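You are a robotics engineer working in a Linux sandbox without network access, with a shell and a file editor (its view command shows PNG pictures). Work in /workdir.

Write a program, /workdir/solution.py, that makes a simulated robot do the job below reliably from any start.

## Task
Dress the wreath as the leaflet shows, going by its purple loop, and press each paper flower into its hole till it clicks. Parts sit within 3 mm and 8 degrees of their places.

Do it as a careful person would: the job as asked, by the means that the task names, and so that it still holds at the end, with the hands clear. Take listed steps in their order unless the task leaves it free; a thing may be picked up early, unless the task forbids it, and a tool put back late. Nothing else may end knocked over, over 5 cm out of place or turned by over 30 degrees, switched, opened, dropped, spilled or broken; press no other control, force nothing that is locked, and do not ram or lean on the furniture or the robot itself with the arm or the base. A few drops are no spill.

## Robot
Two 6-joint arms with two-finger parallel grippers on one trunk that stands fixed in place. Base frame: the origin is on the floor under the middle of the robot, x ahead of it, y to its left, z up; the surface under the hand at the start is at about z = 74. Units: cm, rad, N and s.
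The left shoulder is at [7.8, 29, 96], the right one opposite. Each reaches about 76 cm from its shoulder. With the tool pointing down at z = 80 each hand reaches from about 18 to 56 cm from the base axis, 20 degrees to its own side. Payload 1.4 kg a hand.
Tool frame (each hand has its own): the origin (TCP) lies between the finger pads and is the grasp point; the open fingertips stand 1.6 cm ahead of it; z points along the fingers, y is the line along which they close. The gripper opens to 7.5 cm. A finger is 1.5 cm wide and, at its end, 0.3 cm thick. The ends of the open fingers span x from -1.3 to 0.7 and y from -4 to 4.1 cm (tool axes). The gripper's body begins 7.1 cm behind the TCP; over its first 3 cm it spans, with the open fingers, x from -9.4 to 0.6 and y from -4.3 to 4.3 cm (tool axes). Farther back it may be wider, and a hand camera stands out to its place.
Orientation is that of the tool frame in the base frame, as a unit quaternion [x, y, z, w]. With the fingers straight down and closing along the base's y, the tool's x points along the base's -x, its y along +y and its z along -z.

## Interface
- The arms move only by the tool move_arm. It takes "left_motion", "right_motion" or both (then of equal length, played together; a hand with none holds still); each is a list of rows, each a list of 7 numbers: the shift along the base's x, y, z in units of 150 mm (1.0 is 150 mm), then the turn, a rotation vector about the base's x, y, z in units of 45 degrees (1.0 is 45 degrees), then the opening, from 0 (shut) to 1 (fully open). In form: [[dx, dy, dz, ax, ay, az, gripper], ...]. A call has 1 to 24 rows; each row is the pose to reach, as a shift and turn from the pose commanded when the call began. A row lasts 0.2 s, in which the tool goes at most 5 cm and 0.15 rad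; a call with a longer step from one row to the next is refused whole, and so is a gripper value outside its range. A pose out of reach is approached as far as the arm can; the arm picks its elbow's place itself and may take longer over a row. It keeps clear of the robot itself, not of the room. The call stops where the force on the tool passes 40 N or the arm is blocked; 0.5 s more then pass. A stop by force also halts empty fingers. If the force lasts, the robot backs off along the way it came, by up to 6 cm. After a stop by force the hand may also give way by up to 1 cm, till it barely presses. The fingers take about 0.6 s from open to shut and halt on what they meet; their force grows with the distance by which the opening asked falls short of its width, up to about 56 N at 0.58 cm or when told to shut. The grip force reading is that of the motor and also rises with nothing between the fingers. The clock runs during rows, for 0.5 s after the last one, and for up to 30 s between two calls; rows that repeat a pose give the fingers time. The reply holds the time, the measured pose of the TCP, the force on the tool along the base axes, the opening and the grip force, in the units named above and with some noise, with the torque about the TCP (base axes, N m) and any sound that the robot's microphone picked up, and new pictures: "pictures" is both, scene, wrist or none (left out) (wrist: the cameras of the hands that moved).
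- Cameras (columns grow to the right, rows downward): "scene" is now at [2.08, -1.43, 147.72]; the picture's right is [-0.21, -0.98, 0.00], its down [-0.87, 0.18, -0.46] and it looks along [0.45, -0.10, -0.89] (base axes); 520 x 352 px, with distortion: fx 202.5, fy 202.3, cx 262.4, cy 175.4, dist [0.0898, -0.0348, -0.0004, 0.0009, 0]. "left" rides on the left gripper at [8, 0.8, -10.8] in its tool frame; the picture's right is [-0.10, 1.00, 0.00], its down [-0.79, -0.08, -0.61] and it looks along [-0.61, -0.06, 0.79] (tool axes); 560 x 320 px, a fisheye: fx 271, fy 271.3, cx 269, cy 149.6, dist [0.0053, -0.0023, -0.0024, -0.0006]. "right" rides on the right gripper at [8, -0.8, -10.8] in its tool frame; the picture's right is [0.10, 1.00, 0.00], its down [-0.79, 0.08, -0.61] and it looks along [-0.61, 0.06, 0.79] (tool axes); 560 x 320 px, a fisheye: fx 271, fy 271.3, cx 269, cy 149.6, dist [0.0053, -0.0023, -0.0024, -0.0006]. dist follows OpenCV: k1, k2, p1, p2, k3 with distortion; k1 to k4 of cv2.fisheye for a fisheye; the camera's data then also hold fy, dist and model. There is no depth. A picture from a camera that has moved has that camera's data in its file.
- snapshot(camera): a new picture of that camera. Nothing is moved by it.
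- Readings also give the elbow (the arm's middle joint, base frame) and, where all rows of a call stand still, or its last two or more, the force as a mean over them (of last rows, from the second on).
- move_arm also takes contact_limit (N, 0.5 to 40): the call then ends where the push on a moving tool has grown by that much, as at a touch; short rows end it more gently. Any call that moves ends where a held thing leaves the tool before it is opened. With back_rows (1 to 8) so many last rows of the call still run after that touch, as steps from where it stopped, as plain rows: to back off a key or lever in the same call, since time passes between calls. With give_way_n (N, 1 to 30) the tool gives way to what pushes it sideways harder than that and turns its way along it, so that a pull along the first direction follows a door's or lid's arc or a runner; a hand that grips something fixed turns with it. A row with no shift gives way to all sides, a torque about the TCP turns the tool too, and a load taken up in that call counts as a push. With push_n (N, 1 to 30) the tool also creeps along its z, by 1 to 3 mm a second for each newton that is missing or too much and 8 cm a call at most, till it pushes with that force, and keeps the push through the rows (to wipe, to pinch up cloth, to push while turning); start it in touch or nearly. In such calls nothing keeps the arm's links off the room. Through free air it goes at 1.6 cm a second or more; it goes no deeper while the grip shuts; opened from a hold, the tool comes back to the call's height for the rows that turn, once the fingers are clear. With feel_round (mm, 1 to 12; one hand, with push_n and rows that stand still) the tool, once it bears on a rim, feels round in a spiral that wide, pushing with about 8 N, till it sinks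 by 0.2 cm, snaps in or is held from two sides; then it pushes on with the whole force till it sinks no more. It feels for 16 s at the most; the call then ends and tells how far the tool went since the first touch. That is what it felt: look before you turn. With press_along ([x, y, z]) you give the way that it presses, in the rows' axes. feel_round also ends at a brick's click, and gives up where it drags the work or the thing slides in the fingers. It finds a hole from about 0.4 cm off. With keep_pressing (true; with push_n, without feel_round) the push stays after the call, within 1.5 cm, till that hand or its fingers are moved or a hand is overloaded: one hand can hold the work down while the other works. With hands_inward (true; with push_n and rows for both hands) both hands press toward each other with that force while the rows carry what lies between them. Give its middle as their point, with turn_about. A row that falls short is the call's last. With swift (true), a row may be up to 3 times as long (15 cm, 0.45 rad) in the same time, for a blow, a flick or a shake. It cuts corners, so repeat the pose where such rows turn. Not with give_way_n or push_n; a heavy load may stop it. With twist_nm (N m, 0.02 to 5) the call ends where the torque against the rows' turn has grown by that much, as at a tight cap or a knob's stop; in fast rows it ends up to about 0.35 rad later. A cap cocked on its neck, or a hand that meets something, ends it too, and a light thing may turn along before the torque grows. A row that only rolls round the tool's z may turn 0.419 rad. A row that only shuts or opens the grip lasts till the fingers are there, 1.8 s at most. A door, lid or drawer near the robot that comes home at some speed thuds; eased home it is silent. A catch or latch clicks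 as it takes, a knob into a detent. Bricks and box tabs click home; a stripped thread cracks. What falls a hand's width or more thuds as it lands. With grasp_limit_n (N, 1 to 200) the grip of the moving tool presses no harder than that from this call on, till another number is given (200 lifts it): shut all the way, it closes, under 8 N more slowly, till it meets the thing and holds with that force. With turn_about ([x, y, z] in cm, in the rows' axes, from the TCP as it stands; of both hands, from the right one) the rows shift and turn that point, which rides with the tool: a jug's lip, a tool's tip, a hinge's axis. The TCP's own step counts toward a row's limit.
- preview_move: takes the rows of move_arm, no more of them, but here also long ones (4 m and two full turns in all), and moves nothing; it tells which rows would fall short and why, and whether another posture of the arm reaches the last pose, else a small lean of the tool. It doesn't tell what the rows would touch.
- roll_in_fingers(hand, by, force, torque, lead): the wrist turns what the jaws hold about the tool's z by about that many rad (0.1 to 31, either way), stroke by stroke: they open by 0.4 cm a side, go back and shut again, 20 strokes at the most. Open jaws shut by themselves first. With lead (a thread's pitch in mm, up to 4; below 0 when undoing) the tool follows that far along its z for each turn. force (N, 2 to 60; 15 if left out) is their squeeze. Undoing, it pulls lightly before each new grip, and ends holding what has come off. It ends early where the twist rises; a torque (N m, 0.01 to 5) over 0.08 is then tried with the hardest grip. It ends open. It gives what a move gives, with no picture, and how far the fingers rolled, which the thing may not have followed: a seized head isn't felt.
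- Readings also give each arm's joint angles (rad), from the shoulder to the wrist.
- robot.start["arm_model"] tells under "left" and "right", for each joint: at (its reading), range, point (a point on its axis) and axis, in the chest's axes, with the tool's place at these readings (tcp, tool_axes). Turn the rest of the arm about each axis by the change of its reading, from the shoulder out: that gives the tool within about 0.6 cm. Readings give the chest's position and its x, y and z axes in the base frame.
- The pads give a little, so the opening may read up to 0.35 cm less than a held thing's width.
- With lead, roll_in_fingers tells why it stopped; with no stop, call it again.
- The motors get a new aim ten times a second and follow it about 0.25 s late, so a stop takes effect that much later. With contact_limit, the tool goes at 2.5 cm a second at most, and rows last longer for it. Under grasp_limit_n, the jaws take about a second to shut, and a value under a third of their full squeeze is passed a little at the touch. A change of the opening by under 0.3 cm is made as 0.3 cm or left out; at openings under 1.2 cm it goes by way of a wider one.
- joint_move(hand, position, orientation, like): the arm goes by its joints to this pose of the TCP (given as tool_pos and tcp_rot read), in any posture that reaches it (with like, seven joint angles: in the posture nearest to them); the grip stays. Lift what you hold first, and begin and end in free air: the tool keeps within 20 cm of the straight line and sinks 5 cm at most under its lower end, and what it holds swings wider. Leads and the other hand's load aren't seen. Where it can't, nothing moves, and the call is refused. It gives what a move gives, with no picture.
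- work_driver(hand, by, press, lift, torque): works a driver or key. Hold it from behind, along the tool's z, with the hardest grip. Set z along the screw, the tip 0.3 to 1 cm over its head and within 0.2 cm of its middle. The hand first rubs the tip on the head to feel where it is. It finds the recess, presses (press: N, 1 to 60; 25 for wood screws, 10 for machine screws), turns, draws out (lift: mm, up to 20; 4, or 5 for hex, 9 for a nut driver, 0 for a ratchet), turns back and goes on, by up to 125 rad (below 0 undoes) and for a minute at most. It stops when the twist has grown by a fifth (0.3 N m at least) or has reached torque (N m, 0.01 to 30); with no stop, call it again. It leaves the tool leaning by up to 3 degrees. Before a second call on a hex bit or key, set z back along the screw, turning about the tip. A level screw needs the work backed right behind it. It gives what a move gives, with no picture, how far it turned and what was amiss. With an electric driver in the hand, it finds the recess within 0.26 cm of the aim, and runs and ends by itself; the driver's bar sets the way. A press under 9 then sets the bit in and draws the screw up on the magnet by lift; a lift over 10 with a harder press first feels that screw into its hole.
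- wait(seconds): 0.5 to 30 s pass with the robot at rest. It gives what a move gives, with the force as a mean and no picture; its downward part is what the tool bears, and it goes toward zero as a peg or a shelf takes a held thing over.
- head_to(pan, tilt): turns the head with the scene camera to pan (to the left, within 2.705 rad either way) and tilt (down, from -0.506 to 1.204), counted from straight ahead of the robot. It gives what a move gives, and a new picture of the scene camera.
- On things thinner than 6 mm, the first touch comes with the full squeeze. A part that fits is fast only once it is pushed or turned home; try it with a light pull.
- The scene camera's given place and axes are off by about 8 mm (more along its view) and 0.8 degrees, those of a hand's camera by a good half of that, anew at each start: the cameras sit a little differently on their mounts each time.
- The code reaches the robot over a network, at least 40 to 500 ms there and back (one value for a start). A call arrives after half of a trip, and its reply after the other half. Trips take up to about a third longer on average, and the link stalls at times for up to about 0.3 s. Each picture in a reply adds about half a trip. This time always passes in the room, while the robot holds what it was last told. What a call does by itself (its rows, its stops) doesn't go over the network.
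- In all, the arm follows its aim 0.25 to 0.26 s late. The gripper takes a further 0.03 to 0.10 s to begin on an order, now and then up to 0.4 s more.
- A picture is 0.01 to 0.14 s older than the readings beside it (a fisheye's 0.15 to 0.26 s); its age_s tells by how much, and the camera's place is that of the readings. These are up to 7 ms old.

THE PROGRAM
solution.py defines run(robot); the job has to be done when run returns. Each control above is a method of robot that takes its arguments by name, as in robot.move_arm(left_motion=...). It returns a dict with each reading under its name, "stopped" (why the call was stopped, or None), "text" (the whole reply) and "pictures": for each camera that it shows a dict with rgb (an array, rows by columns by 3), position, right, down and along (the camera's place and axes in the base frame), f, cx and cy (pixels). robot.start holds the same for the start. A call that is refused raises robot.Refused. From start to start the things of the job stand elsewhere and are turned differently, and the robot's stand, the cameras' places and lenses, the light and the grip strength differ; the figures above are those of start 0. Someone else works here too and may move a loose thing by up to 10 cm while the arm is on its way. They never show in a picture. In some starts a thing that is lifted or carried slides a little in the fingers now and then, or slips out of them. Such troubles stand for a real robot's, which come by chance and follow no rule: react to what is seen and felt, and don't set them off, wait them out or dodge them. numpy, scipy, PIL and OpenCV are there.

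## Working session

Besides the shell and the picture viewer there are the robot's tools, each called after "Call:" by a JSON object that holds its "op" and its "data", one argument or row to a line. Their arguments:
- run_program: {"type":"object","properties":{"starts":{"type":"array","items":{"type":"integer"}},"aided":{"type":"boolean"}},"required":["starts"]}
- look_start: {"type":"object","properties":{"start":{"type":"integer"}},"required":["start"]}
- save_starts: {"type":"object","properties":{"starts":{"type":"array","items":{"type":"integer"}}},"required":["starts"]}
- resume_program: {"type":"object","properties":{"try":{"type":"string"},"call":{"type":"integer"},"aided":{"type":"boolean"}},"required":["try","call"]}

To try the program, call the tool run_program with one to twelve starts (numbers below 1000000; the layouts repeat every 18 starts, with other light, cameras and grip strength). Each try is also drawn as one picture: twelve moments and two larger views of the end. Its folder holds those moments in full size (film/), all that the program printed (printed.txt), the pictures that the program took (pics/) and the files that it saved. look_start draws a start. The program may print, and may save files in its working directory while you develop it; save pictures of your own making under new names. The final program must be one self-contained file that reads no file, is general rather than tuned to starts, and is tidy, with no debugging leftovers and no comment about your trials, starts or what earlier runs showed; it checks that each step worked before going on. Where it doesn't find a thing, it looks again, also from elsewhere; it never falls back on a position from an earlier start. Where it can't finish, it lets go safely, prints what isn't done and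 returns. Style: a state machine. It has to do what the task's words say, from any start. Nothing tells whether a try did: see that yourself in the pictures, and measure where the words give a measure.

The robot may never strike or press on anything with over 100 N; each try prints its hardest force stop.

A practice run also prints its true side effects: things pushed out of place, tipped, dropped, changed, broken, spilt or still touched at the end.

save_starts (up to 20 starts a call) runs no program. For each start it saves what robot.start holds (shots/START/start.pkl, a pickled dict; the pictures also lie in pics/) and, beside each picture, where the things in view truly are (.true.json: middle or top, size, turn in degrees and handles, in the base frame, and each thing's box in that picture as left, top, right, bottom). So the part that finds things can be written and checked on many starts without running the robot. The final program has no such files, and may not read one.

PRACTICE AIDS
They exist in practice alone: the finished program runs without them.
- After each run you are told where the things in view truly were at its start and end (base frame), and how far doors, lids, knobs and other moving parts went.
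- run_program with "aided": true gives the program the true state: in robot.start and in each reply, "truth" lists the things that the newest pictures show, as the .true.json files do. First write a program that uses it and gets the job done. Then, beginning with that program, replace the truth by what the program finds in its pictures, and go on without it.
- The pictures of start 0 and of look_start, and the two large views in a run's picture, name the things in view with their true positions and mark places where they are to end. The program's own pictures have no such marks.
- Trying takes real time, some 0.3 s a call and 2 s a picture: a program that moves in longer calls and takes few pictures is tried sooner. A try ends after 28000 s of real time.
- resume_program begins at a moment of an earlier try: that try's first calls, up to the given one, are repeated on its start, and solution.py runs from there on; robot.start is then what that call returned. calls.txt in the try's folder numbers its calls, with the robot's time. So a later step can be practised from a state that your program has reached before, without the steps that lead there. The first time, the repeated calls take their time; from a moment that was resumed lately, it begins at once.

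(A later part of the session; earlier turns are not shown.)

View /workdir/v/a.png

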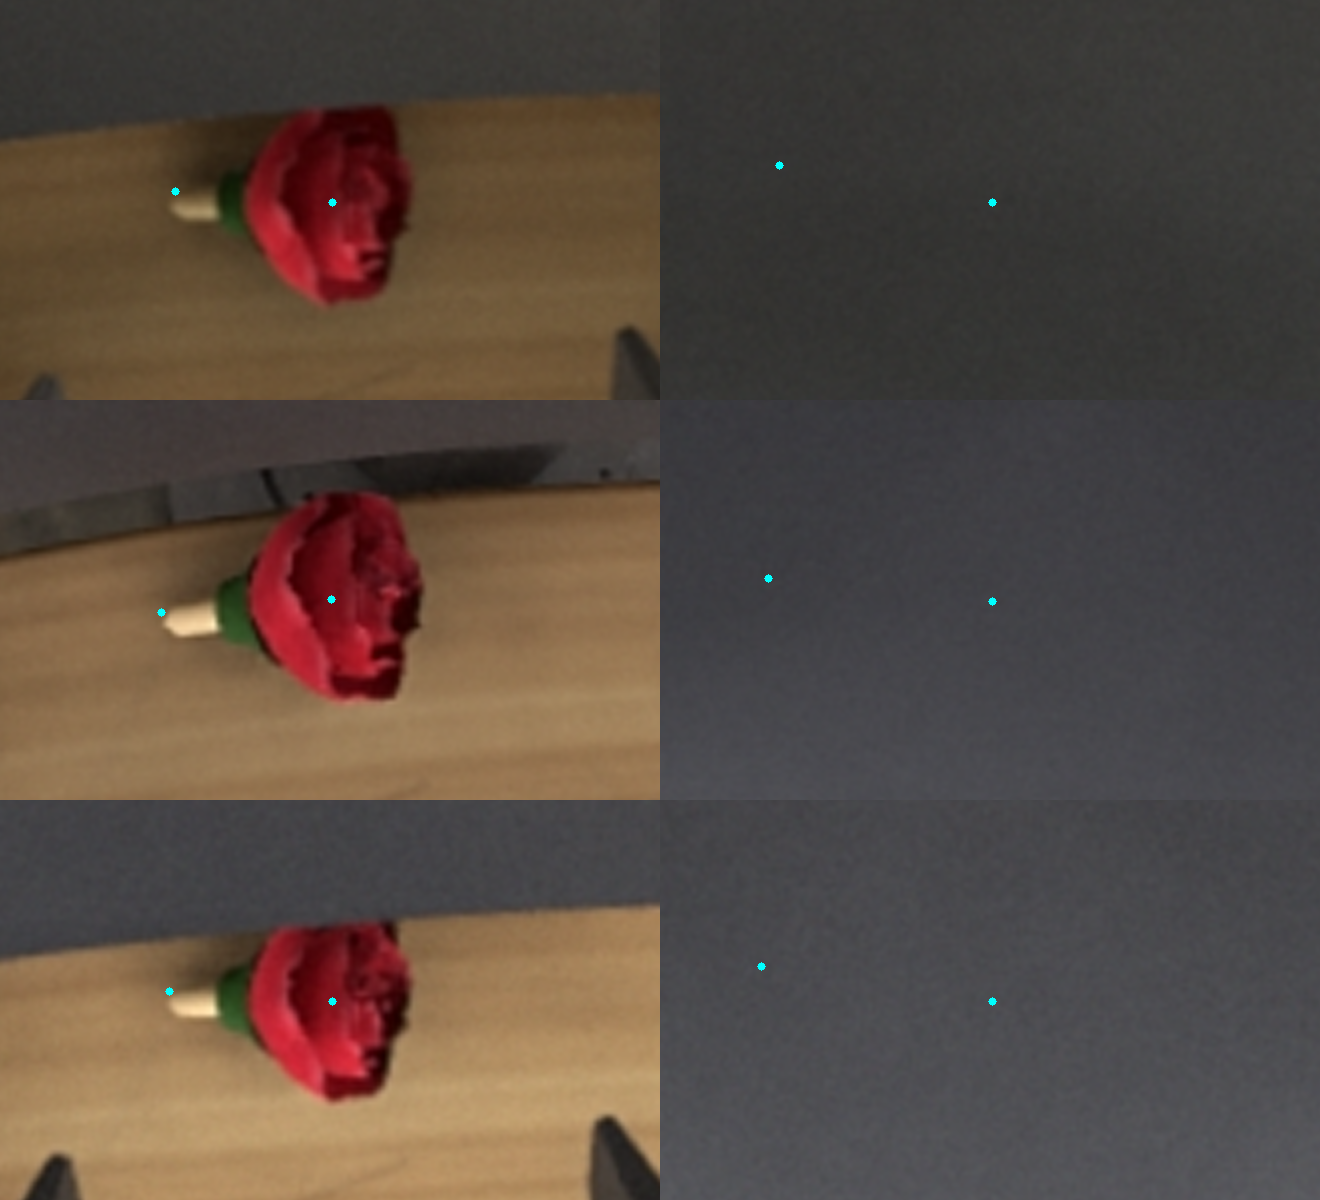

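```bash
cd /workdir; wc -l src/p*.py; cat src/p9_job.py
```

```text
  218 src/p1_geometry.py
  125 src/p2_camera.py
  197 src/p3_arm.py
   91 src/p4_wreath.py
  144 src/p5_flowers.py
  176 src/p6_survey.py
  231 src/p7_world.py
  287 src/p8_plan.py
  482 src/p9_job.py
 1951 total


# ---------------------------------------------------------------- the job

class Job:
    """A state machine. Each state is a method that returns the next one, or None at the end."""

    HEAD_POSES = ((0, 1.05), (0, 0.8), (0.3, 0.95), (-0.3, 0.95))
    PARKED = np.array([1.25, -0.1, 1.5, 1.5, 0, 0])
    GENTLE_FORCE, GRIP_FORCE = 4, 20
    MOST_TRIES = 16
    MOST_SWEEPS = 8

    def __init__(self, robot):
        self.link, self.world = Link(robot), World()
        self.arms = list(self.link.arms.values())
        self.scene_shift = np.zeros(3)
        self.sweeps = self.setbacks = 0
        self.flower = self.hold = None
        self.glimpses = []
        self.order = self.outlook = self.grasp = self.hole = self.heading = self.mouth = self.clicks = None

    # Steps that the states share.

    def travel(self, arm, goal, rest=2):
        arm.go(goal, plan_route(self.world, arm, goal, self.hold if arm is self.arm else None), rest)
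        arm.resume()
        return np.abs(arm.angles - goal).max() < 0.1

    def park(self, arm):
        goal = self.PARKED * [arm.sense, 1, 1, 1, 1, 1]
        for _ in range(3):
            if np.abs(arm.angles - goal).max() < 0.1 or self.travel(arm, goal, rest=0):
                return
            self.rise(arm, 6)

    def rise(self, arm, by):
        """Straight up, or else up and toward the middle of the arm's range."""
        p, _ = arm.pose()
        out = (p - arm.chain.base) * [1, 1, 0]
        aside = unit(out) * np.sign(40 - norm(out))
        return any(arm.line(p + by * (UP + share * aside), step=1.5, rest=2) for share in (0, 0.5))

    def scene(self):
        view = View(self.link.call("snapshot", camera="scene")["pictures"]["scene"])
        view.position += self.scene_shift
        return view

    def look_at(self, target, distance, other_ray=None):
        self.arm.grip = 1.0
        self.travel(self.arm, plan_view(self.world, self.arm, target, distance, other_ray))
        return self.arm.look()

    def update_ring(self, view):
        ring = find_ring(view, self.world.ring)
        if ring is not None:
            if abs(wrap(ring[2] - self.world.ring[2])) < 0.12:
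                ring[2] = self.world.ring[2]  # the hands' cameras know it better
            self.world.ring = ring

    def calibrate(self, arm):
        """Find the arm's errors from looks at the ring. Gives the ring's pose, or None."""
        views = []
        for angles in plan_calibration(self.world, arm):
            self.travel(arm, angles, rest=4)
            views.append(arm.look())
        self.park(arm)
        sights = [(view, *found) for view in views if (found := number_eyelets(view, self.world.ring[2]))]
        if len(sights) < 5:
            return None
        ring, misfit = fit_arm(arm, sights, find_fingertips(views))
        return ring if misfit < 1.8 else None

    def holds(self):
        """Whether the fingers have a bloom between them."""
        return self.arm.opening > self.hold.kind.width - 1.5

    def over(self, point):
        """The tool's pose that holds the flower upright with its tip at a point."""
        R = holding(self.hold, self.heading)
        return point - R @ self.hold.tip, R

    def let_go(self):
        self.hold = None
        self.arm.set_grip(self.arm.opening + 1.1, rest=2)
        self.rise(self.arm, 7)
        return self.survey

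    # The states.

    def prepare(self):
        """Find the wreath, read the leaflet and calibrate the arms."""
        world = self.world
        for arm in self.arms:
            arm.resume()
            self.park(arm)
        for pan, tilt in self.HEAD_POSES:
            view = View(self.link.call("head_to", pan=pan, tilt=tilt)["pictures"]["scene"])
            world.ring = find_ring(view)
            world.pattern = None if world.ring is None else read_leaflet(view, world.ring)
            if world.pattern:
                break
        else:
            print("Could not find the wreath and read the leaflet.")
            return None
        self.link.call("head_to", pan=self.HEAD_POSES[0][0], tilt=self.HEAD_POSES[0][1])
        world.note_furnishings(self.scene())
        shifts = []
        for arm in self.arms:
            for _ in range(3):
                ring = self.calibrate(arm)
                self.update_ring(self.scene())
                if ring is not None:
                    shifts.append(ring[:2] - world.ring[:2])
                    world.ring[2] = ring[2]
                    break
            else:
                print(f"Could not calibrate the {arm.side} arm.")
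                return None
        shifts = [shift for shift in shifts if norm(shift) < 3.5]
        self.scene_shift[:2] = np.mean(shifts, 0) if shifts else 0
        view = self.scene()
        self.update_ring(view)
        world.note_furnishings(view)
        self.order = plan_order(world, self.arms)
        return self.survey

    def survey(self):
        """With the arms out of the way, see where everything is and choose the next flower."""
        world = self.world
        self.hold, self.glimpses = None, []
        for arm in self.arms:
            self.park(arm)
        view = self.scene()
        self.update_ring(view)
        world.boards = find_boards(view, world.table > 0, world.boards)
        world.note_blooms(view)
        free = [k for k in self.order if k not in world.seated]
        choices = [(k, flower, arm) for k in free for flower in world.flowers for arm in self.arms
                   if flower.colour == world.pattern[k] and flower.tries < self.MOST_TRIES]
        if world.missing() and self.sweeps < (1 if choices and choices[0][0] == free[0] else 3 if choices else self.MOST_SWEEPS):
            return self.sweep
        if not choices:
            return None

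        def delay(choice):
            k, flower, arm = choice
            to_flower, to_hole = norm((np.array([flower.waist, world.holes[k]]) - arm.chain.base)[:, :2])
            return (50 * free.index(k) + 2 * flower.tries ** 2 - 15 * (flower is self.flower)
                    + max(to_flower, 45) + 0.1 * to_flower + 0.5 * max(to_hole, 40))

        self.hole, self.flower, self.arm = min(choices, key=delay)
        return self.inspect if self.flower.axis is None else self.plan

    def sweep(self):
        """Look for the flowers that the head cannot see, beginning at the table's front edge."""
        world = self.world
        self.sweeps += 1
        for x, y in ((20, 8), (20, 34), (world.ring[0], 0), (world.ring[0], 30), (world.ring[0] + 16, 25)):
            for self.arm in self.arms:
                if world.missing():
                    world.note_blooms(self.look_at(np.array([x, world.ring[1] + self.arm.sense * y, RING_TOP]), 25))
                    self.park(self.arm)
        return self.survey

    def inspect(self):
        """Find the flower's pose from two close looks."""
        world, flower = self.world, self.flower
        flower.tries += 0.25
        self.glimpses = []
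        for _ in range(2):
            view = self.look_at(flower.waist, 17, self.glimpses[0].ray if self.glimpses else None)
            if not self.glimpses:
                world.note_blooms(view)
                world.note_boards(view)
            self.glimpses.append(Glimpse(view, flower.colour, flower.waist, doubt=0.2))
            if not self.glimpses[-1].good:
                break
        if self.locate():
            return self.plan
        world.decoys.append(flower.waist)
        world.flowers = [other for other in world.flowers if other is not flower]
        return self.survey

    def glimpse(self, view):
        """What a view adds to the glimpses: nothing where the robot's body is in the way."""
        flower = self.flower
        return [] if hiding(body_distance, flower, view.position) > 1 else [Glimpse(view, flower.colour, flower.waist)]

    def locate(self):
        """Fit the flower to the glimpses, true to the last one. False if they show no such flower."""
        flower = self.flower
        if not all(glimpse.good for glimpse in self.glimpses):
            return False
        waist, axis, slip, likeness = fit_flower(self.glimpses, flower.waist, functools.partial(self.world.oddness, flower.kind))
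        if (likeness < 0.7 or norm(slip) > 1.2 or not TABLE_Z < waist[2] < TABLE_Z + 9
                or any(norm(self.world.in_hole(k).waist - waist) < 2.5 for k in self.world.seated)):
            return False
        flower.waist, flower.axis = waist + slip, axis
        self.world.settle(flower, self.glimpses[-1].ray)
        return True

    def plan(self):
        """Choose the arm and the grasp."""
        world, flower = self.world, self.flower
        self.outlook = {arm: insertion_costs(world, arm, self.hole) for arm in self.arms}
        grasps = {arm: plan_grasp(world, arm, flower, self.outlook) for arm in self.arms}
        arm = min(grasps, key=lambda arm: grasps[arm].cost - 2.5 * (arm is self.arm and bool(self.glimpses)))
        self.grasp = grasps[arm]
        if self.grasp.cost > HOPELESS + 4 * flower.tries:
            flower.tries += 1
            self.flower = None
            return self.survey
        if arm is self.arm and self.glimpses:
            return self.take
        self.park(self.arm)
        self.arm = arm
        return self.inspect if flower.tries < self.MOST_TRIES else self.survey

    def take(self):
        """Look once more from just above the flower, grip it and lift it."""
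        world, arm, flower, grasp = self.world, self.arm, self.flower, self.grasp
        arm.grip = min(1.0, grasp.opening / arm.FULL_OPENING)
        arrived = self.travel(arm, arm.solve(grasp.p + grasp.way, grasp.R))
        view, before = arm.look(), flower.waist
        self.glimpses += self.glimpse(view)
        if arrived and self.locate() and norm(flower.waist - before) < 2:
            world.note_boards(view)
            self.grasp = grasp = plan_grasp(world, arm, flower, self.outlook, near=grasp)
            arm.grip = min(1.0, grasp.opening / arm.FULL_OPENING)
            lengthwise = abs(flower.axis @ grasp.R[:, 1]) > 0.7
            if self.descend() and (lengthwise or self.grip()):
                world.flowers.remove(flower)
                self.setbacks = 0
                if lengthwise:
                    return self.drag
                self.withdraw()
                return self.carry
        arm.failures.append(arm.solve(grasp.p, grasp.R))
        self.hold = flower.axis = None
        flower.tries += 1
        self.withdraw()
        return self.survey

    def descend(self):
        """Bring the open fingers round the flower. Where a look shows them off it, come in anew."""
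        arm, flower, grasp = self.arm, self.flower, self.grasp
        aim, wanted = grasp.p, (flower.waist - grasp.p) @ grasp.R
        weights = [1, 2, 1] if flower.axis[2] > 0.95 else 1
        for tolerance in (0.4, 0.5, 0.75):
            if not (arm.line(aim + grasp.way, grasp.R) and arm.line(aim, grasp.R, step=0.7, rest=2)):
                return False
            p, R = arm.pose()
            self.glimpses[3:] = self.glimpse(arm.look())
            if p[2] > aim[2] + 0.9 or not self.locate():
                return False
            miss = flower.waist - R @ wanted - p
            if norm(miss @ R * weights) < tolerance:
                return True
            aim = aim + 0.9 * miss
            if norm(aim - grasp.p) > 2:
                return False
        return False

    def grip(self):
        """Shut the fingers, gently at first. Draw a flower out of its hole, and see that its board stays behind."""
        arm, flower = self.arm, self.flower
        p, R = arm.pose()
        self.hold = Flower(flower.colour, (flower.waist - p) @ R * [1, 0, 1], flower.axis @ R, flower.tries)
        arm.set_grip(0, rest=0, grasp_limit_n=self.GENTLE_FORCE)
        arm.set_grip(0, rest=2, grasp_limit_n=self.GRIP_FORCE)
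        gripped = self.holds()
        if gripped and self.world.planted(flower):
            p, R = arm.pose()
            arm.line(p + 3 * UP, step=0.4, rest=2)
            if self.world.level(flower.waist) == BOARD_TOP and not shows_hole(arm.look(), flower.waist):
                arm.line(p + 0.3 * UP, R, step=0.4, rest=2)
                gripped = False
        if not gripped:
            arm.set_grip(self.grasp.opening)
        return gripped

    def withdraw(self):
        """Leave a flower's place the way the hand came, if it is down there."""
        p, way = self.arm.pose()[0], self.grasp.way
        share = 1 - (p - self.grasp.p)[2] / way[2]
        if share > 0.3 and not self.arm.line(p + share * way + UP, step=1.5, rest=2):
            self.rise(self.arm, 7)

    def drag(self):
        """Slide a flower out of a tight place. A grip along it is too unsure to lift it."""
        world, arm, flower = self.world, self.arm, self.flower
        arm.set_grip(0, rest=0, grasp_limit_n=self.GENTLE_FORCE)
        start, _ = arm.pose()
        arm.line(*plan_drag(world, arm), step=0.5, rest=2)
        self.flower = Flower(flower.colour, flower.waist + arm.pose()[0] - start, tries=flower.tries + 1)
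        world.flowers.append(self.flower)
        return self.let_go()

    def carry(self):
        """See how the flower sits in the fingers, and decide where it goes."""
        if not self.holds():
            return self.let_go()
        self.hold = see_hold(self.arm.look(), self.hold)
        cost, self.heading = plan_insertion(self.world, self.arm, self.hold, self.hole)
        if cost < detour_cost(self.outlook, self.hold.kind, slant_of(self.hold.axis)) + 1.5 and self.setbacks < 3:
            return self.approach
        return self.lay_down

    def approach(self):
        """Bring the flower over its hole, and check that neither it nor the wreath has moved."""
        arm, before = self.arm, self.hold
        goal = arm.solve(*self.over(self.world.holes[self.hole] + HOVER * UP))
        if not self.travel(arm, goal):
            arm.failures.append(goal)
            self.setbacks += 1
            return self.carry
        view = arm.look()
        if not self.holds():
            return self.let_go()
        self.hold = see_hold(view, before)
        if self.world.stray_leaves(self.scene()) > 0.05:
            return self.find_wreath
        if self.hold.axis @ before.axis < np.cos(0.15) or norm(self.hold.waist - before.waist) > 1:
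            self.setbacks += 0.5
            return self.carry
        return self.thread

    def find_wreath(self):
        """The wreath has been moved: stand aside, and let the head find it."""
        arm, world = self.arm, self.world
        self.setbacks += 1
        aside = lifted(world.ring[:2] + [-4, 34 * arm.sense], TABLE_Z + 13)
        self.travel(arm, arm.solve(aside, stance(bearing(aside - arm.chain.base), 0.3)), rest=0)
        self.update_ring(self.scene())
        return self.carry

    def thread(self):
        """Set the peg into its hole. Where it meets the ring beside the hole, that tells the ring's true level."""
        world, arm, planned = self.world, self.arm, self.hold
        self.clicks, self.mouth, doubts = self.link.clicks, world.holes[self.hole], 0
        level = first_level = None
        for _ in range(7):
            swing = arm.jacobian(self.hold.tip)[:, 1]
            if doubts > 2 or not arm.line(*self.over(self.mouth + 1.1 * swing / swing[2]), step=1.3, rest=2):
                break
            view, before = arm.look(), self.hold
            if not self.holds():
                return self.let_go()
            seen = see_peg(view, before)
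            self.hold = seen or see_bloom(view, before)
            expected = view.on_level(view.project(self.mouth), RING_TOP)
            hole, clarity = locate_eyelet(view, expected, self.tip(), arm.pose()[1] @ self.hold.axis, 1.8)
            if clarity < 0.44 or self.hold.axis @ planned.axis < np.cos(0.3) or norm(hole - world.holes[self.hole]) > 2.5:
                break
            if level is None:
                world.note_hole(self.hole, hole)
                level = first_level = ring_level(view) - 0.1
            self.mouth = view.on_level(view.project(hole), level)
            if seen is None or seen.axis @ before.axis < np.cos(0.08):
                doubts += 1
                continue
            self.stroke(self.mouth - 0.1 * UP)
            ahead, aside, hidden = see_contact(arm.look(), seen, self.mouth)
            ray = unit(self.mouth - view.position)
            farther = (ahead + (self.mouth - self.tip())[:2] @ unit(ray[:2])) / norm(ray[:2])
            for depth in (0.6, 1.2):
                if not hidden and -1.1 < ahead < 0.35 and abs(aside) < 0.35:
                    self.sink(depth)
                    ahead, aside, hidden = see_contact(arm.look(), seen, self.mouth)
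            if self.clicked():
                return self.press
            if hidden or (self.tip()[2] < first_level - 0.62 and -1.2 < ahead < 0 and abs(aside) < 0.4):
                self.sink(self.tip()[2] + PEG - level)
                return self.press
            self.dip_to(level + 1.0)
            level -= np.clip(farther, -0.6, 0.6) * ray[2]
        arm.failures.append(arm.solve(*self.over(self.mouth - PEG * UP)))
        return self.reconsider()

    def reconsider(self):
        self.setbacks += 1
        self.hold.tries += 0.25
        self.rise(self.arm, HOVER)
        return self.carry

    def tip(self):
        p, R = self.arm.pose()
        return p + R @ self.hold.tip

    def dip_to(self, z, beyond=0.0, rest=0):
        self.arm.dip((z - self.tip()[2]) / self.arm.jacobian(self.hold.tip)[2, 1] + beyond, rest)

    def sink(self, by):
        self.arm.line(self.arm.pose()[0] - by * UP, step=0.4, rest=2)

    def stroke(self, aim):
        """Aim with the wrist, then come down by the shoulder alone, so that the other joints keep their aim."""
        arm = self.arm
        for _ in range(2):
            change = np.linalg.solve(arm.jacobian(self.hold.tip)[:, [1, 3, 4]], aim - self.tip())
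            arm.land(np.r_[0, 0, 0, change[1:], 0], 0.0025)
        self.dip_to(aim[2], beyond=0.02, rest=3)

    def threaded(self):
        """Whether the held flower stands upright with its peg well inside the hole."""
        self.hold = see_bloom(self.arm.look(), self.hold)
        off = self.tip() - self.mouth
        return self.holds() and norm(off[:2]) < 0.8 and off[2] < -0.3 and (self.arm.pose()[1] @ self.hold.axis)[2] > np.cos(0.25)

    def clicked(self):
        return self.link.clicks > self.clicks

    def press_with(self, point, forces):
        """Press with a point of the tool, harder each time, till the flower clicks."""
        for force in forces:
            if not self.clicked():
                self.arm.press(point, [0.6 * force, 0.85 * force] + [force] * 4 + [0.5 * force, 6])
        self.arm.press(point, [0], rest=1)
        if self.clicked():
            self.world.seated.add(self.hole)
        return self.clicked()

    def press(self):
        """Press the flower home in the grip."""
        if not self.clicked() and not self.threaded():
            return self.reconsider()
        if self.press_with(self.hold.tip, PRESS_FORCES[:1]):
            return self.let_go()
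        return self.push_home if self.threaded() else self.reconsider()

    def push_home(self):
        """Let the threaded flower stand by itself, and press on its top with the fingertips."""
        world, arm, hold = self.world, self.arm, self.hold
        top, (p, R) = self.tip() + hold.kind.height * UP, arm.pose()
        self.hold = None
        arm.set_grip(arm.opening + 1.1, rest=3)
        if arm.line(lifted(p[:2], top[2] + 3.5), R, rest=1):
            arm.set_grip(0.8)
            above = top + 1.5 * UP - R @ PRESSING_POINT
            if arm.line(above, R, step=0.4, rest=1) and arm.line(above - 2 * UP, R, step=0.3, rest=1):
                self.press_with(PRESSING_POINT, PRESS_FORCES)
        if self.hole not in world.seated:
            self.flower = world.in_hole(self.hole)
            self.flower.tries = hold.tries + 1
            world.flowers.append(self.flower)
        self.rise(arm, 6)
        return self.survey

    def lay_down(self):
        """Lay the flower where an arm can take it in a better grip."""
        world, arm, hold = self.world, self.arm, self.hold
        for _ in range(3):
            p, R = plan_lay_down(world, arm, hold, self.outlook)
            if self.travel(arm, arm.solve(p + 6.5 * UP, R), rest=1) and (not self.holds() or arm.line(p, R, step=0.8, rest=2)):
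                break
            arm.failures.append(arm.solve(p, R))
        if self.holds():
            self.flower = Flower(hold.colour, p + R @ hold.waist, R @ hold.axis, hold.tries + 0.25)
            world.settle(self.flower, -UP)
            world.flowers.append(self.flower)
        return self.let_go()

    def finish(self):
        """Leave the hands empty and clear, and say what is not done."""
        if self.hold:
            self.lay_down()
        for arm in self.arms:
            self.park(arm)
        left = [k + 1 for k in range(HOLES) if k not in self.world.seated]
        print(f"Not done: holes {left}, counted clockwise from the loop." if left else "Every flower has clicked into its hole.")


def run(robot):
    job = Job(robot)
    state = job.prepare
    for _ in range(600):
        state = state()
        if state is None:
            break
    job.finish()
```

```bash
cd /workdir; cat src/p8_plan.py
```

```text
# ---------------------------------------------------------------- planning

# The hand as balls. A finger's rows are x, z and radius; the palm's are x, y, z and radius.
FINGER = np.array([[0.5, 1.4, 0.2], [-0.3, 1.4, 0.2], [0.45, 0.7, 0.28], [-0.8, 0.7, 0.28], [0.45, 0, 0.35], [-1.3, 0, 0.35],
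                   [-2, -0.75, 0.45], [0.3, -1.5, 0.55], [-1.2, -1.5, 0.55], [-2.7, -1.5, 0.55], [-3.4, -2.35, 0.65],
                   [0.1, -3.2, 0.75], [-2.1, -3.2, 0.75], [-4.1, -3.2, 0.75], [-5.15, -4.35, 0.8], [0, -5.5, 0.9],
                   [-3, -5.5, 0.9], [-6.2, -5.5, 0.9]])
PALM = np.array([[x, y, -6.5, radius] for x, radius in ((-0.4, 1.4), (-4.4, 1.4), (-8.3, 1.7)) for y in (-3.8, 0, 3.8)]
                + [[-4.4, 0, -11, 4.5], [-4.4, 0, -16.6, 4], [3.5, 0, -12, 1.3], [8.7, -1, -11.7, 1.7], [8.7, 1, -11.7, 1.7]])

# Costs have no unit: a comfortable pose costs about 1.
HOPELESS = 16
DETOUR = 6  # laying a flower down to take it anew
BLIND = 2.5  # taking a flower by the earlier looks, as the robot's body hides it from the hand
SLANTS = np.radians(np.arange(20, 57, 6))  # angles between the fingers and a flower's axis at which its peg shows
HOVER = 5.5
PRESS_FORCES = (21, 26, 31)

Grasp = namedtuple("Grasp", "p R way opening cost numbers")  # the way leads from the grasp up to where the hand waits


def balls(arm, a, p, R, opening):
    """Centres and radii of balls that fill the hand and the wrist."""
    parts = np.vstack([np.c_[FINGER[:, 0], side * FINGER[:, 2], FINGER[:, 1:]] for side in (1, -1)] + [PALM])
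    sides = np.r_[np.repeat([1, -1], len(FINGER)), np.zeros(len(PALM))]
    local = parts[:, :3] + np.asarray(opening)[..., None, None] / 2 * np.outer(sides, [0, 1, 0])
    pitch_joint, wrist = np.moveaxis(arm.chain.joints(a)[..., 1:, :], -2, 0)
    motor = wrist - 5.5 * (rot(2, a[..., 0]) @ rot(1, a[..., 1:4].sum(-1)))[..., 0]
    centres = np.concatenate([p[..., None, :] + local @ np.swapaxes(R, -1, -2), np.stack([motor, pitch_joint], -2)], -2)
    return centres, np.r_[parts[:, 3], 4.8, 4]


def pinch(gap, scale=0.35):
    """The cost of passing this close."""
    return np.exp(-np.maximum(gap, 0) / scale) + 2 * np.maximum(-gap, 0) / scale


def joint_cost(arm, a):
    room = np.minimum(a - arm.chain.limits[:, 0], arm.chain.limits[:, 1] - a) / [0.15, 0.15, 0.4, 0.15, 0.15, 0.15]
    return 3 * (np.clip(1 - room, 0, 1) ** 2).sum(-1) + HOPELESS * (room.min(-1) < 0.05) + np.maximum(-room, 0).sum(-1)


def body_cost(arm, a, opening, margin=0.0):
    """The robot keeps clear of itself by its own readings, so these count here."""
    centres, radii = balls(arm, a, *arm.chain.forward(a), opening)
    return 4 * pinch((body_distance(centres) - radii).min(-1) - margin - 0.5, 0.5)


def pose_cost(world, arm, p, R, opening, margin=0.0):
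    """How hard these poses are to reach, and how close to other things they bring the hand."""
    a = arm.solve(p, R)
    cost = joint_cost(arm, a) + 2 * norm(arm.pose(a)[0] - p)
    for failed in arm.failures:
        cost += 4 * np.exp(-norm(a - failed) ** 2 / 0.1)
    near = cost < 2 * HOPELESS
    a, opening = a[near], np.broadcast_to(opening, cost.shape)[near]
    centres, radii = balls(arm, a, p[near], R[near], opening)
    cost[near] += 0.6 * pinch(world.distance(centres) - radii - margin).sum(-1) + body_cost(arm, a, opening, margin)
    return np.where(near, cost, cost + HOPELESS)


def sight_cost(distance, target, eye, reaches, width):
    """What stands between a camera and what it is to see, by a function that gives the distance from such things."""
    points = target[..., None, :] + np.array(reaches)[:, None] * unit(eye - target)[..., None, :]
    return pinch(distance(points) - width).max(-1)


def hiding(distance, flower, eye):
    """How much such things hide a flower from a hand's camera close by. Above 1, a part of it does not show."""
    return sight_cost(distance, flower.waist, eye, [5.2, 7, 9], 1.0)


def plan_route(world, arm, goal, hold):
    """Angles on the way to a goal: straight through joint space, bowed where that would come too close."""
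    def path(bow, t):
        return arm.angles + t[:, None] * (goal - arm.angles) + (4 * t * (1 - t))[:, None] * bow[..., None, :]

    def cost(bow):
        a = path(bow, np.linspace(0.04, 0.96, 14))
        p, R = arm.pose(a)
        centres, radii = balls(arm, a, p, R, arm.opening)
        gaps = (np.min([centres[..., 2] - TABLE_Z - 6] + [box_distance(box, centres) - 2 for box in world.boxes], 0) - radii).min(-1)
        total = joint_cost(arm, a) + body_cost(arm, a, arm.opening, 1.0)
        if hold:
            tip = p + R @ hold.tip
            gaps = np.minimum(gaps, tip[..., 2] - TABLE_Z - 6)
            total += 0.3 * pinch(on_plan(world.table, tip[..., :2]) - 3, 2) + 0.1 * np.maximum(tip[..., 2] - TABLE_Z - 10, 0)
        return (total + 4 * pinch(gaps, 0.6)).mean(-1) + 2 * norm(bow)

    bow = np.zeros((1, 6))
    if cost(bow)[0] > 0.3:
        bow = np.vstack([bow, search(cost, [-0.3, -0.6, -0.6, -0.6, -0.5, -0.5], [0.3, 0.3, 0.6, 0.6, 0.5, 0.5], 300)[0]])
    bow = bow[cost(bow).argmin()]
    return path(bow, np.array([0.15, 0.35, 0.6, 0.85]) if bow.any() else np.zeros(0))


VIEW_BOUNDS = np.array([[-0.7, -0.9, -2, -0.35, -0.35, 14], [1.3, 0.9, 2, 0.35, -0.05, 40]])


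def viewing(arm, target, x):
    """Tool poses and lines of sight for rows of pitch, swing, roll, the target's place in the picture and its range."""
    R = rot(2, bearing(target - arm.chain.base)) @ rot(1, np.pi - x[..., 0]) @ rot(0, x[..., 1]) @ rot(2, x[..., 2])
    place, axes = arm.camera_mount()
    ray = apply(R @ axes, unit(lifted(x[..., 3:5], 1)))
    return target - x[..., 5:] * ray - R @ place, R, ray


def view_cost(world, arm, p, R):
    return pose_cost(world, arm, p, R, arm.FULL_OPENING, 1.5) + pinch((p + 1.6 * R[..., 2])[..., 2] - TABLE_Z - 8)


def plan_view(world, arm, target, distance, other_ray=None):
    """Angles for a look at a place: from above, or across an earlier line of sight."""
    def cost(x):
        p, R, ray = viewing(arm, target, x)
        aim = 3 * (1 + ray[:, 2]) if other_ray is None else 6 * (ray @ other_ray - 0.65) ** 2 + 6 * (ray[:, 2] + 0.75) ** 2
        return (view_cost(world, arm, p, R) + aim + ((x[:, 5] - distance) / 10) ** 2
                + sum(sight_cost(things, target, target - ray, [5, 7, 10], 1.5) for things in (world.distance, body_distance))
                + 0.15 * norm(arm.solve(p, R) - arm.angles))

    return arm.solve(*viewing(arm, target, search(cost, *VIEW_BOUNDS)[0])[:2])


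def plan_calibration(world, arm, count=7):
    """Angles for looks at the whole ring, as unlike each other as can be."""
    low, high = VIEW_BOUNDS * [0.8, 0.7, 0.8, 0.4, 1, 0] + [[0, 0, 0, 0, 0.08, 23], [0, 0, 0, 0, -0.15, 36]]
    p, R, ray = viewing(arm, lifted(world.ring[:2], RING_TOP), RANDOM.uniform(low, high, (4000, 6)))
    a = arm.solve(p, R)[(view_cost(world, arm, p, R) < 0.4) & (ray[:, 2] < -0.6) & (p[:, 2] > TABLE_Z + 11)]
    chosen = [a[norm(a - a.mean(0)).argmin()]]
    while len(chosen) < count:
        chosen.append(a[norm((a[:, None] - np.array(chosen)) * [2, 2, 2, 1, 1, 0.7]).min(1).argmax()])
    return sorted(chosen, key=lambda angles: angles[5])


def holding(hold, heading, tilt=0.0):
    """Tool axes that tilt the held flower toward a heading, about the fingers' closing line."""
    side = unit([0, 1, 0] - hold.axis[1] * hold.axis)
    return rot(2, heading) @ rot(1, tilt) @ np.array([np.cross(side, hold.axis), side, hold.axis])


def plan_insertion(world, arm, hold, k):
    """The cost and the heading of the best way to set this flower into a hole."""
    headings = np.radians(np.arange(0, 360, 4))
    hole, R = world.holes[k], holding(hold, headings)
    p, opening = hole - PEG * UP - R @ hold.tip, hold.kind.width + 0.8
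    above = arm.solve(p + (HOVER + PEG) * UP, R)
    home = arm.solve(p, R)
    sight = arm.camera_mount()[0] - hold.tip
    cost = (pose_cost(world, arm, p, R, opening) + body_cost(arm, arm.pressing(home, hold.tip, PRESS_FORCES[0]), opening)
            + 0.5 * joint_cost(arm, above) + 0.2 * (above[:, 4] ** 2 + above[:, 5] ** 2) + 10 * np.maximum(1 - home[:, 2], 0) ** 2
            + 1.2 * sight_cost(world.distance, hole, hole + R @ sight, [3, 4, 5, 6.5], 0.7)
            + 0.5 * ((np.arccos(unit(sight) @ hold.axis) - 0.98) / 0.1) ** 2 + (hold.axis[1] / 0.3) ** 2 + (hold.axis[1] / 0.5) ** 8)
    return cost.min(), headings[cost.argmin()]


def insertion_costs(world, arm, k, slants=SLANTS):
    """What filling this hole would cost, for each slant of the flower in the fingers."""
    holds = (Flower(world.pattern[k], np.array([0, 0, 0.7]), direction(np.pi - slant, np.pi)) for slant in slants)
    return np.array([plan_insertion(world, arm, hold, k)[0] for hold in holds])


def plan_order(world, arms):
    """The order of the holes: the easiest in which the finished wreath could be taken apart, reversed."""
    def cost(k):
        trial.seated = set(range(HOLES)) - {k, *order}
        return min(insertion_costs(trial, arm, k, SLANTS[2:5]).min() for arm in arms)

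    trial, order = copy.copy(world), []
    trial.flowers = []
    while len(order) < HOLES:
        order.insert(0, min(set(range(HOLES)) - set(order), key=cost))
    return order


def slant_of(axis):
    """The angle from the fingers to a held flower's peg, positive toward the camera."""
    return np.arctan2(-axis[..., 0], -axis[..., 2])


def rolling_cost(kind):
    """What it adds that a flower comes to rest off its peg."""
    return DETOUR * (kind.sideways / 2.2) ** 2


def detour_cost(outlook, kind, slant):
    """The cost of going on by way of the table: from most grips a flower can be laid on its peg, else on its side."""
    def laying(tilt):
        return np.minimum(np.abs(slant - tilt - 0.1), np.abs(slant + tilt - 0.1)) ** 2 / 0.3

    best = min(costs.min() for costs in outlook.values())
    return best + DETOUR + np.minimum(laying(kind.lying + 0.2), rolling_cost(kind) + laying(kind.sideways))


def plan_grasp(world, arm, flower, outlook, near=None):
    """The best grasp, with what follows it. One along a lying flower only serves to drag it.

    Its numbers are heading, lean, side tilt, opening, offset, depth and the angle of the way to the fingers."""
    planted = world.planted(flower)
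    balanced = flower.axis[2] > 0.95 and not planted  # on its peg's tip, so that a touch fells it

    def pose(x):
        R = rot(2, x[..., 0]) @ rot(0, x[..., 2]) @ rot(1, np.pi - x[..., 1])
        way = -(R @ rot(1, x[..., 6]))[..., 2]
        return flower.waist - apply(R[..., 1:], x[..., 4:6]) + 0.15 * R[..., 0], R, 5.8 * way / np.maximum(way[..., 2:], 0.6)

    def cost(x):
        p, R, way = pose(x)
        axis, eye = flower.axis @ R, p + R @ arm.camera_mount()[0]
        slant, skew, side, opening, offset = slant_of(axis), axis[:, 1], x[:, 2], x[:, 3], x[:, 4]
        direct = np.interp(slant, SLANTS, outlook[arm], 99, 99) + 99 * (np.abs(skew) > 0.35)
        crosswise = np.minimum(direct, detour_cost(outlook, flower.kind, slant)) + (60 if planted else 6) * skew ** 2 + 20 * skew ** 4
        lengthwise = (detour_cost(outlook, flower.kind, flower.kind.lying) + 3.5
                      + 40 * (R[..., 1] @ np.cross(flower.axis, UP)) ** 2 + 99 * (abs(flower.axis[2]) > 0.7))
        total = (np.minimum(crosswise, lengthwise) + 2 * side ** 2 + (30 if balanced else 2) * offset ** 2
                 + 4 * (x[:, 5] - 0.45) ** 2 + 2 * (x[:, 6] - x[:, 1] / 2) ** 2 + 2 * np.maximum(5.5 - way[:, 2], 0)
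                 + (30 if balanced else 4) * pinch((opening - flower.kind.width) / 2, 0.3))
        worst = pose_cost(world, arm, p, R, opening)
        fair = total + worst < np.percentile(total + worst, 30) + 1
        for share in (0.3, 0.6, 1):
            worst[fair] = np.maximum(worst[fair], pose_cost(world, arm, (p + share * way)[fair], R[fair], opening[fair]))
        by_things, by_body = (hiding(things, flower, eye) + hiding(things, flower, eye + way) for things in (world.distance, body_distance))
        return total + worst + 2 * by_things + np.minimum(2 * by_body, BLIND) + 99 * ~fair

    radial = bearing(flower.waist - arm.chain.base)
    low = np.array([radial - 2.5, -0.8, -0.7, flower.kind.width + 0.5, -0.6, 0.2, -0.6])
    high = np.array([radial + 2.5, 1.05, 0.7, arm.FULL_OPENING, 0.6, 1.3, 0.6])
    if near:
        reach = np.array([0.25, 0.15, 0.15, 2, 1, 1, 0.3])
        low, high = np.maximum(low, near.numbers - reach), np.minimum(high, near.numbers + reach)
    x, value = search(cost, low, high, 600 if near else 12000)
    return Grasp(*pose(x), x[3], value, x)


def place_cost(world, xy):
    """How bad these places are for a flower to lie in: near other things, or near an edge."""
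    around = lifted(xy[:, None] + circle([0.1, 3.6], 8), world.ground(xy)[:, None] + 1.5)
    return np.abs(world.distance(around) - 1.5).sum(1) + 3 * pinch(on_plan(world.table, xy) - 5, 1.5)


def plan_drag(world, arm):
    """The tool's pose after it has slid a flower along the table to where there is more room."""
    p, R = arm.pose()

    def pose(x):
        return p + lifted(x[..., :2], 0.3), rot(2, x[..., 2]) @ R @ rot(1, x[..., 3])

    def cost(x):
        worst = np.max([pose_cost(world, arm, *pose(share * x), arm.opening + 1.5) for share in (0.4, 0.7, 1)], 0)
        return 3 * worst + place_cost(world, p[:2] + x[:, :2]) + 0.05 * norm(x[:, :2]) ** 2 + 4 * norm(x[:, 2:]) ** 2

    reach = np.array([5, 5, 0.4, 0.2])
    return pose(search(cost, -reach, reach)[0])


def plan_lay_down(world, arm, hold, outlook):
    """The tool's pose that lays the held flower where it can be taken in a better grip."""
    kind = hold.kind

    def pose(x):
        R = holding(hold, x[..., 2], x[..., 3])
        level = world.ground(x[..., :2])
        waist = lifted(x[..., :2], level + resting_height(kind, x[..., 3]))
        p = waist - R @ hold.waist
        lowest = p[..., 2] + 1.6 * R[..., 2, 2] - 0.7 * np.abs(R[..., 2, 0]) - 3 * np.abs(R[..., 2, 1])
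        return p + np.maximum(level + 0.3 - lowest, 0.1)[..., None] * UP, R, level

    def cost(x):
        p, R, level = pose(x)
        on_peg = np.abs(x[:, 3]) < 1.53
        tilt = np.where(on_peg, kind.lying, kind.sideways)
        waist = lifted(x[:, :2], level + resting_height(kind, tilt))
        slant = np.where(on_peg, x[:, 4], tilt - 0.5)
        again = stance(x[:, 2] + np.pi * (x[:, 3] < 0), slant - tilt)
        rest = np.min([pose_cost(world, taker, waist - 0.8 * again[..., 2], again, kind.width + 2)
                       + np.where(on_peg, np.interp(slant, SLANTS, costs), rolling_cost(kind) + costs.min())
                       for taker, costs in outlook.items()], 0)
        return (pose_cost(world, arm, p, R, kind.width + 1.2) + 0.5 * joint_cost(arm, arm.solve(p + 6 * UP, R)) + rest
                + place_cost(world, x[:, :2]) + ((np.abs(x[:, 3]) - tilt) / 0.25) ** 2 + 0.015 * norm(p - arm.pose()[0]))

    x0, y0 = arm.chain.base[:2]
    found = []
    for sign in (1, -1):
        tilts = np.sort(sign * np.clip(sign * (slant_of(hold.axis) - np.array([-0.85, 1.1])), 0.6, kind.sideways + 0.3))
        found.append(search(cost, [20, y0 - 55, -np.pi, tilts[0], SLANTS[0]], [x0 + 58, y0 + 55, np.pi, tilts[1], SLANTS[-1]], 12000))
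    return pose(min(found, key=lambda result: result[1])[0])[:2]
```

```bash
cd /workdir; ls runs/028_start181832; tail -5 runs/028_start181832/calls.txt | cut -c1-300; wc -l runs/028_start*/calls.txt; cat runs/028_start181832/printed.txt | tail -5; cat dev/e11.py; cat dev/e17.py; cat dev/mk.sh
```

```text
   992 runs/028_start120005/calls.txt
   991 runs/028_start1287/calls.txt
   951 runs/028_start146225/calls.txt
  1059 runs/028_start16933/calls.txt
   896 runs/028_start1820/calls.txt
   936 runs/028_start20013/calls.txt
   918 runs/028_start221794/calls.txt
   990 runs/028_start42214/calls.txt
  1027 runs/028_start6791/calls.txt
  1049 runs/028_start73807/calls.txt
   864 runs/028_start948/calls.txt
 10673 total
def run(robot):
    R = Logged(robot); watch(R); job = Job(R)
    drive(R, job, job.prepare, lambda j, n: n == 'survey' and j.link.state['clock'] > 2800)
def run(robot):
    R = Logged(robot); watch(R); job = Job(R); once = []
    @hook(World, 'note_blooms')
    def _(old, s, v):
        if not once:
            old(s, v); once.append(1); job.order = [14] + [k for k in job.order if k != 14]
            s.flowers = [f for f in s.flowers if f.colour != 'red' or (19.5 < f.waist[0] < 58)]
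            for f in s.flowers: f.tries = 50
            s.flowers.append(Flower('red', np.array([17.5, -8.5, 76.8])))
    @hook(World, 'missing')
    def _(old, s): return 0
    drive(R, job, job.prepare, lambda j, n: (n == 'survey' and j.link.state['clock'] > 450) or n == 'approach')
#!/bin/bash
cd /workdir; cat src/p*.py dev/log.py dev/exp.py dev/watch.py "$@" > solution.py; python3 -m py_compile solution.pyls: cannot access 'runs/028_start181832': No such file or directory
tail: cannot open 'runs/028_start181832/calls.txt' for reading: No such file or directory
cat: runs/028_start181832/printed.txt: No such file or directory
```

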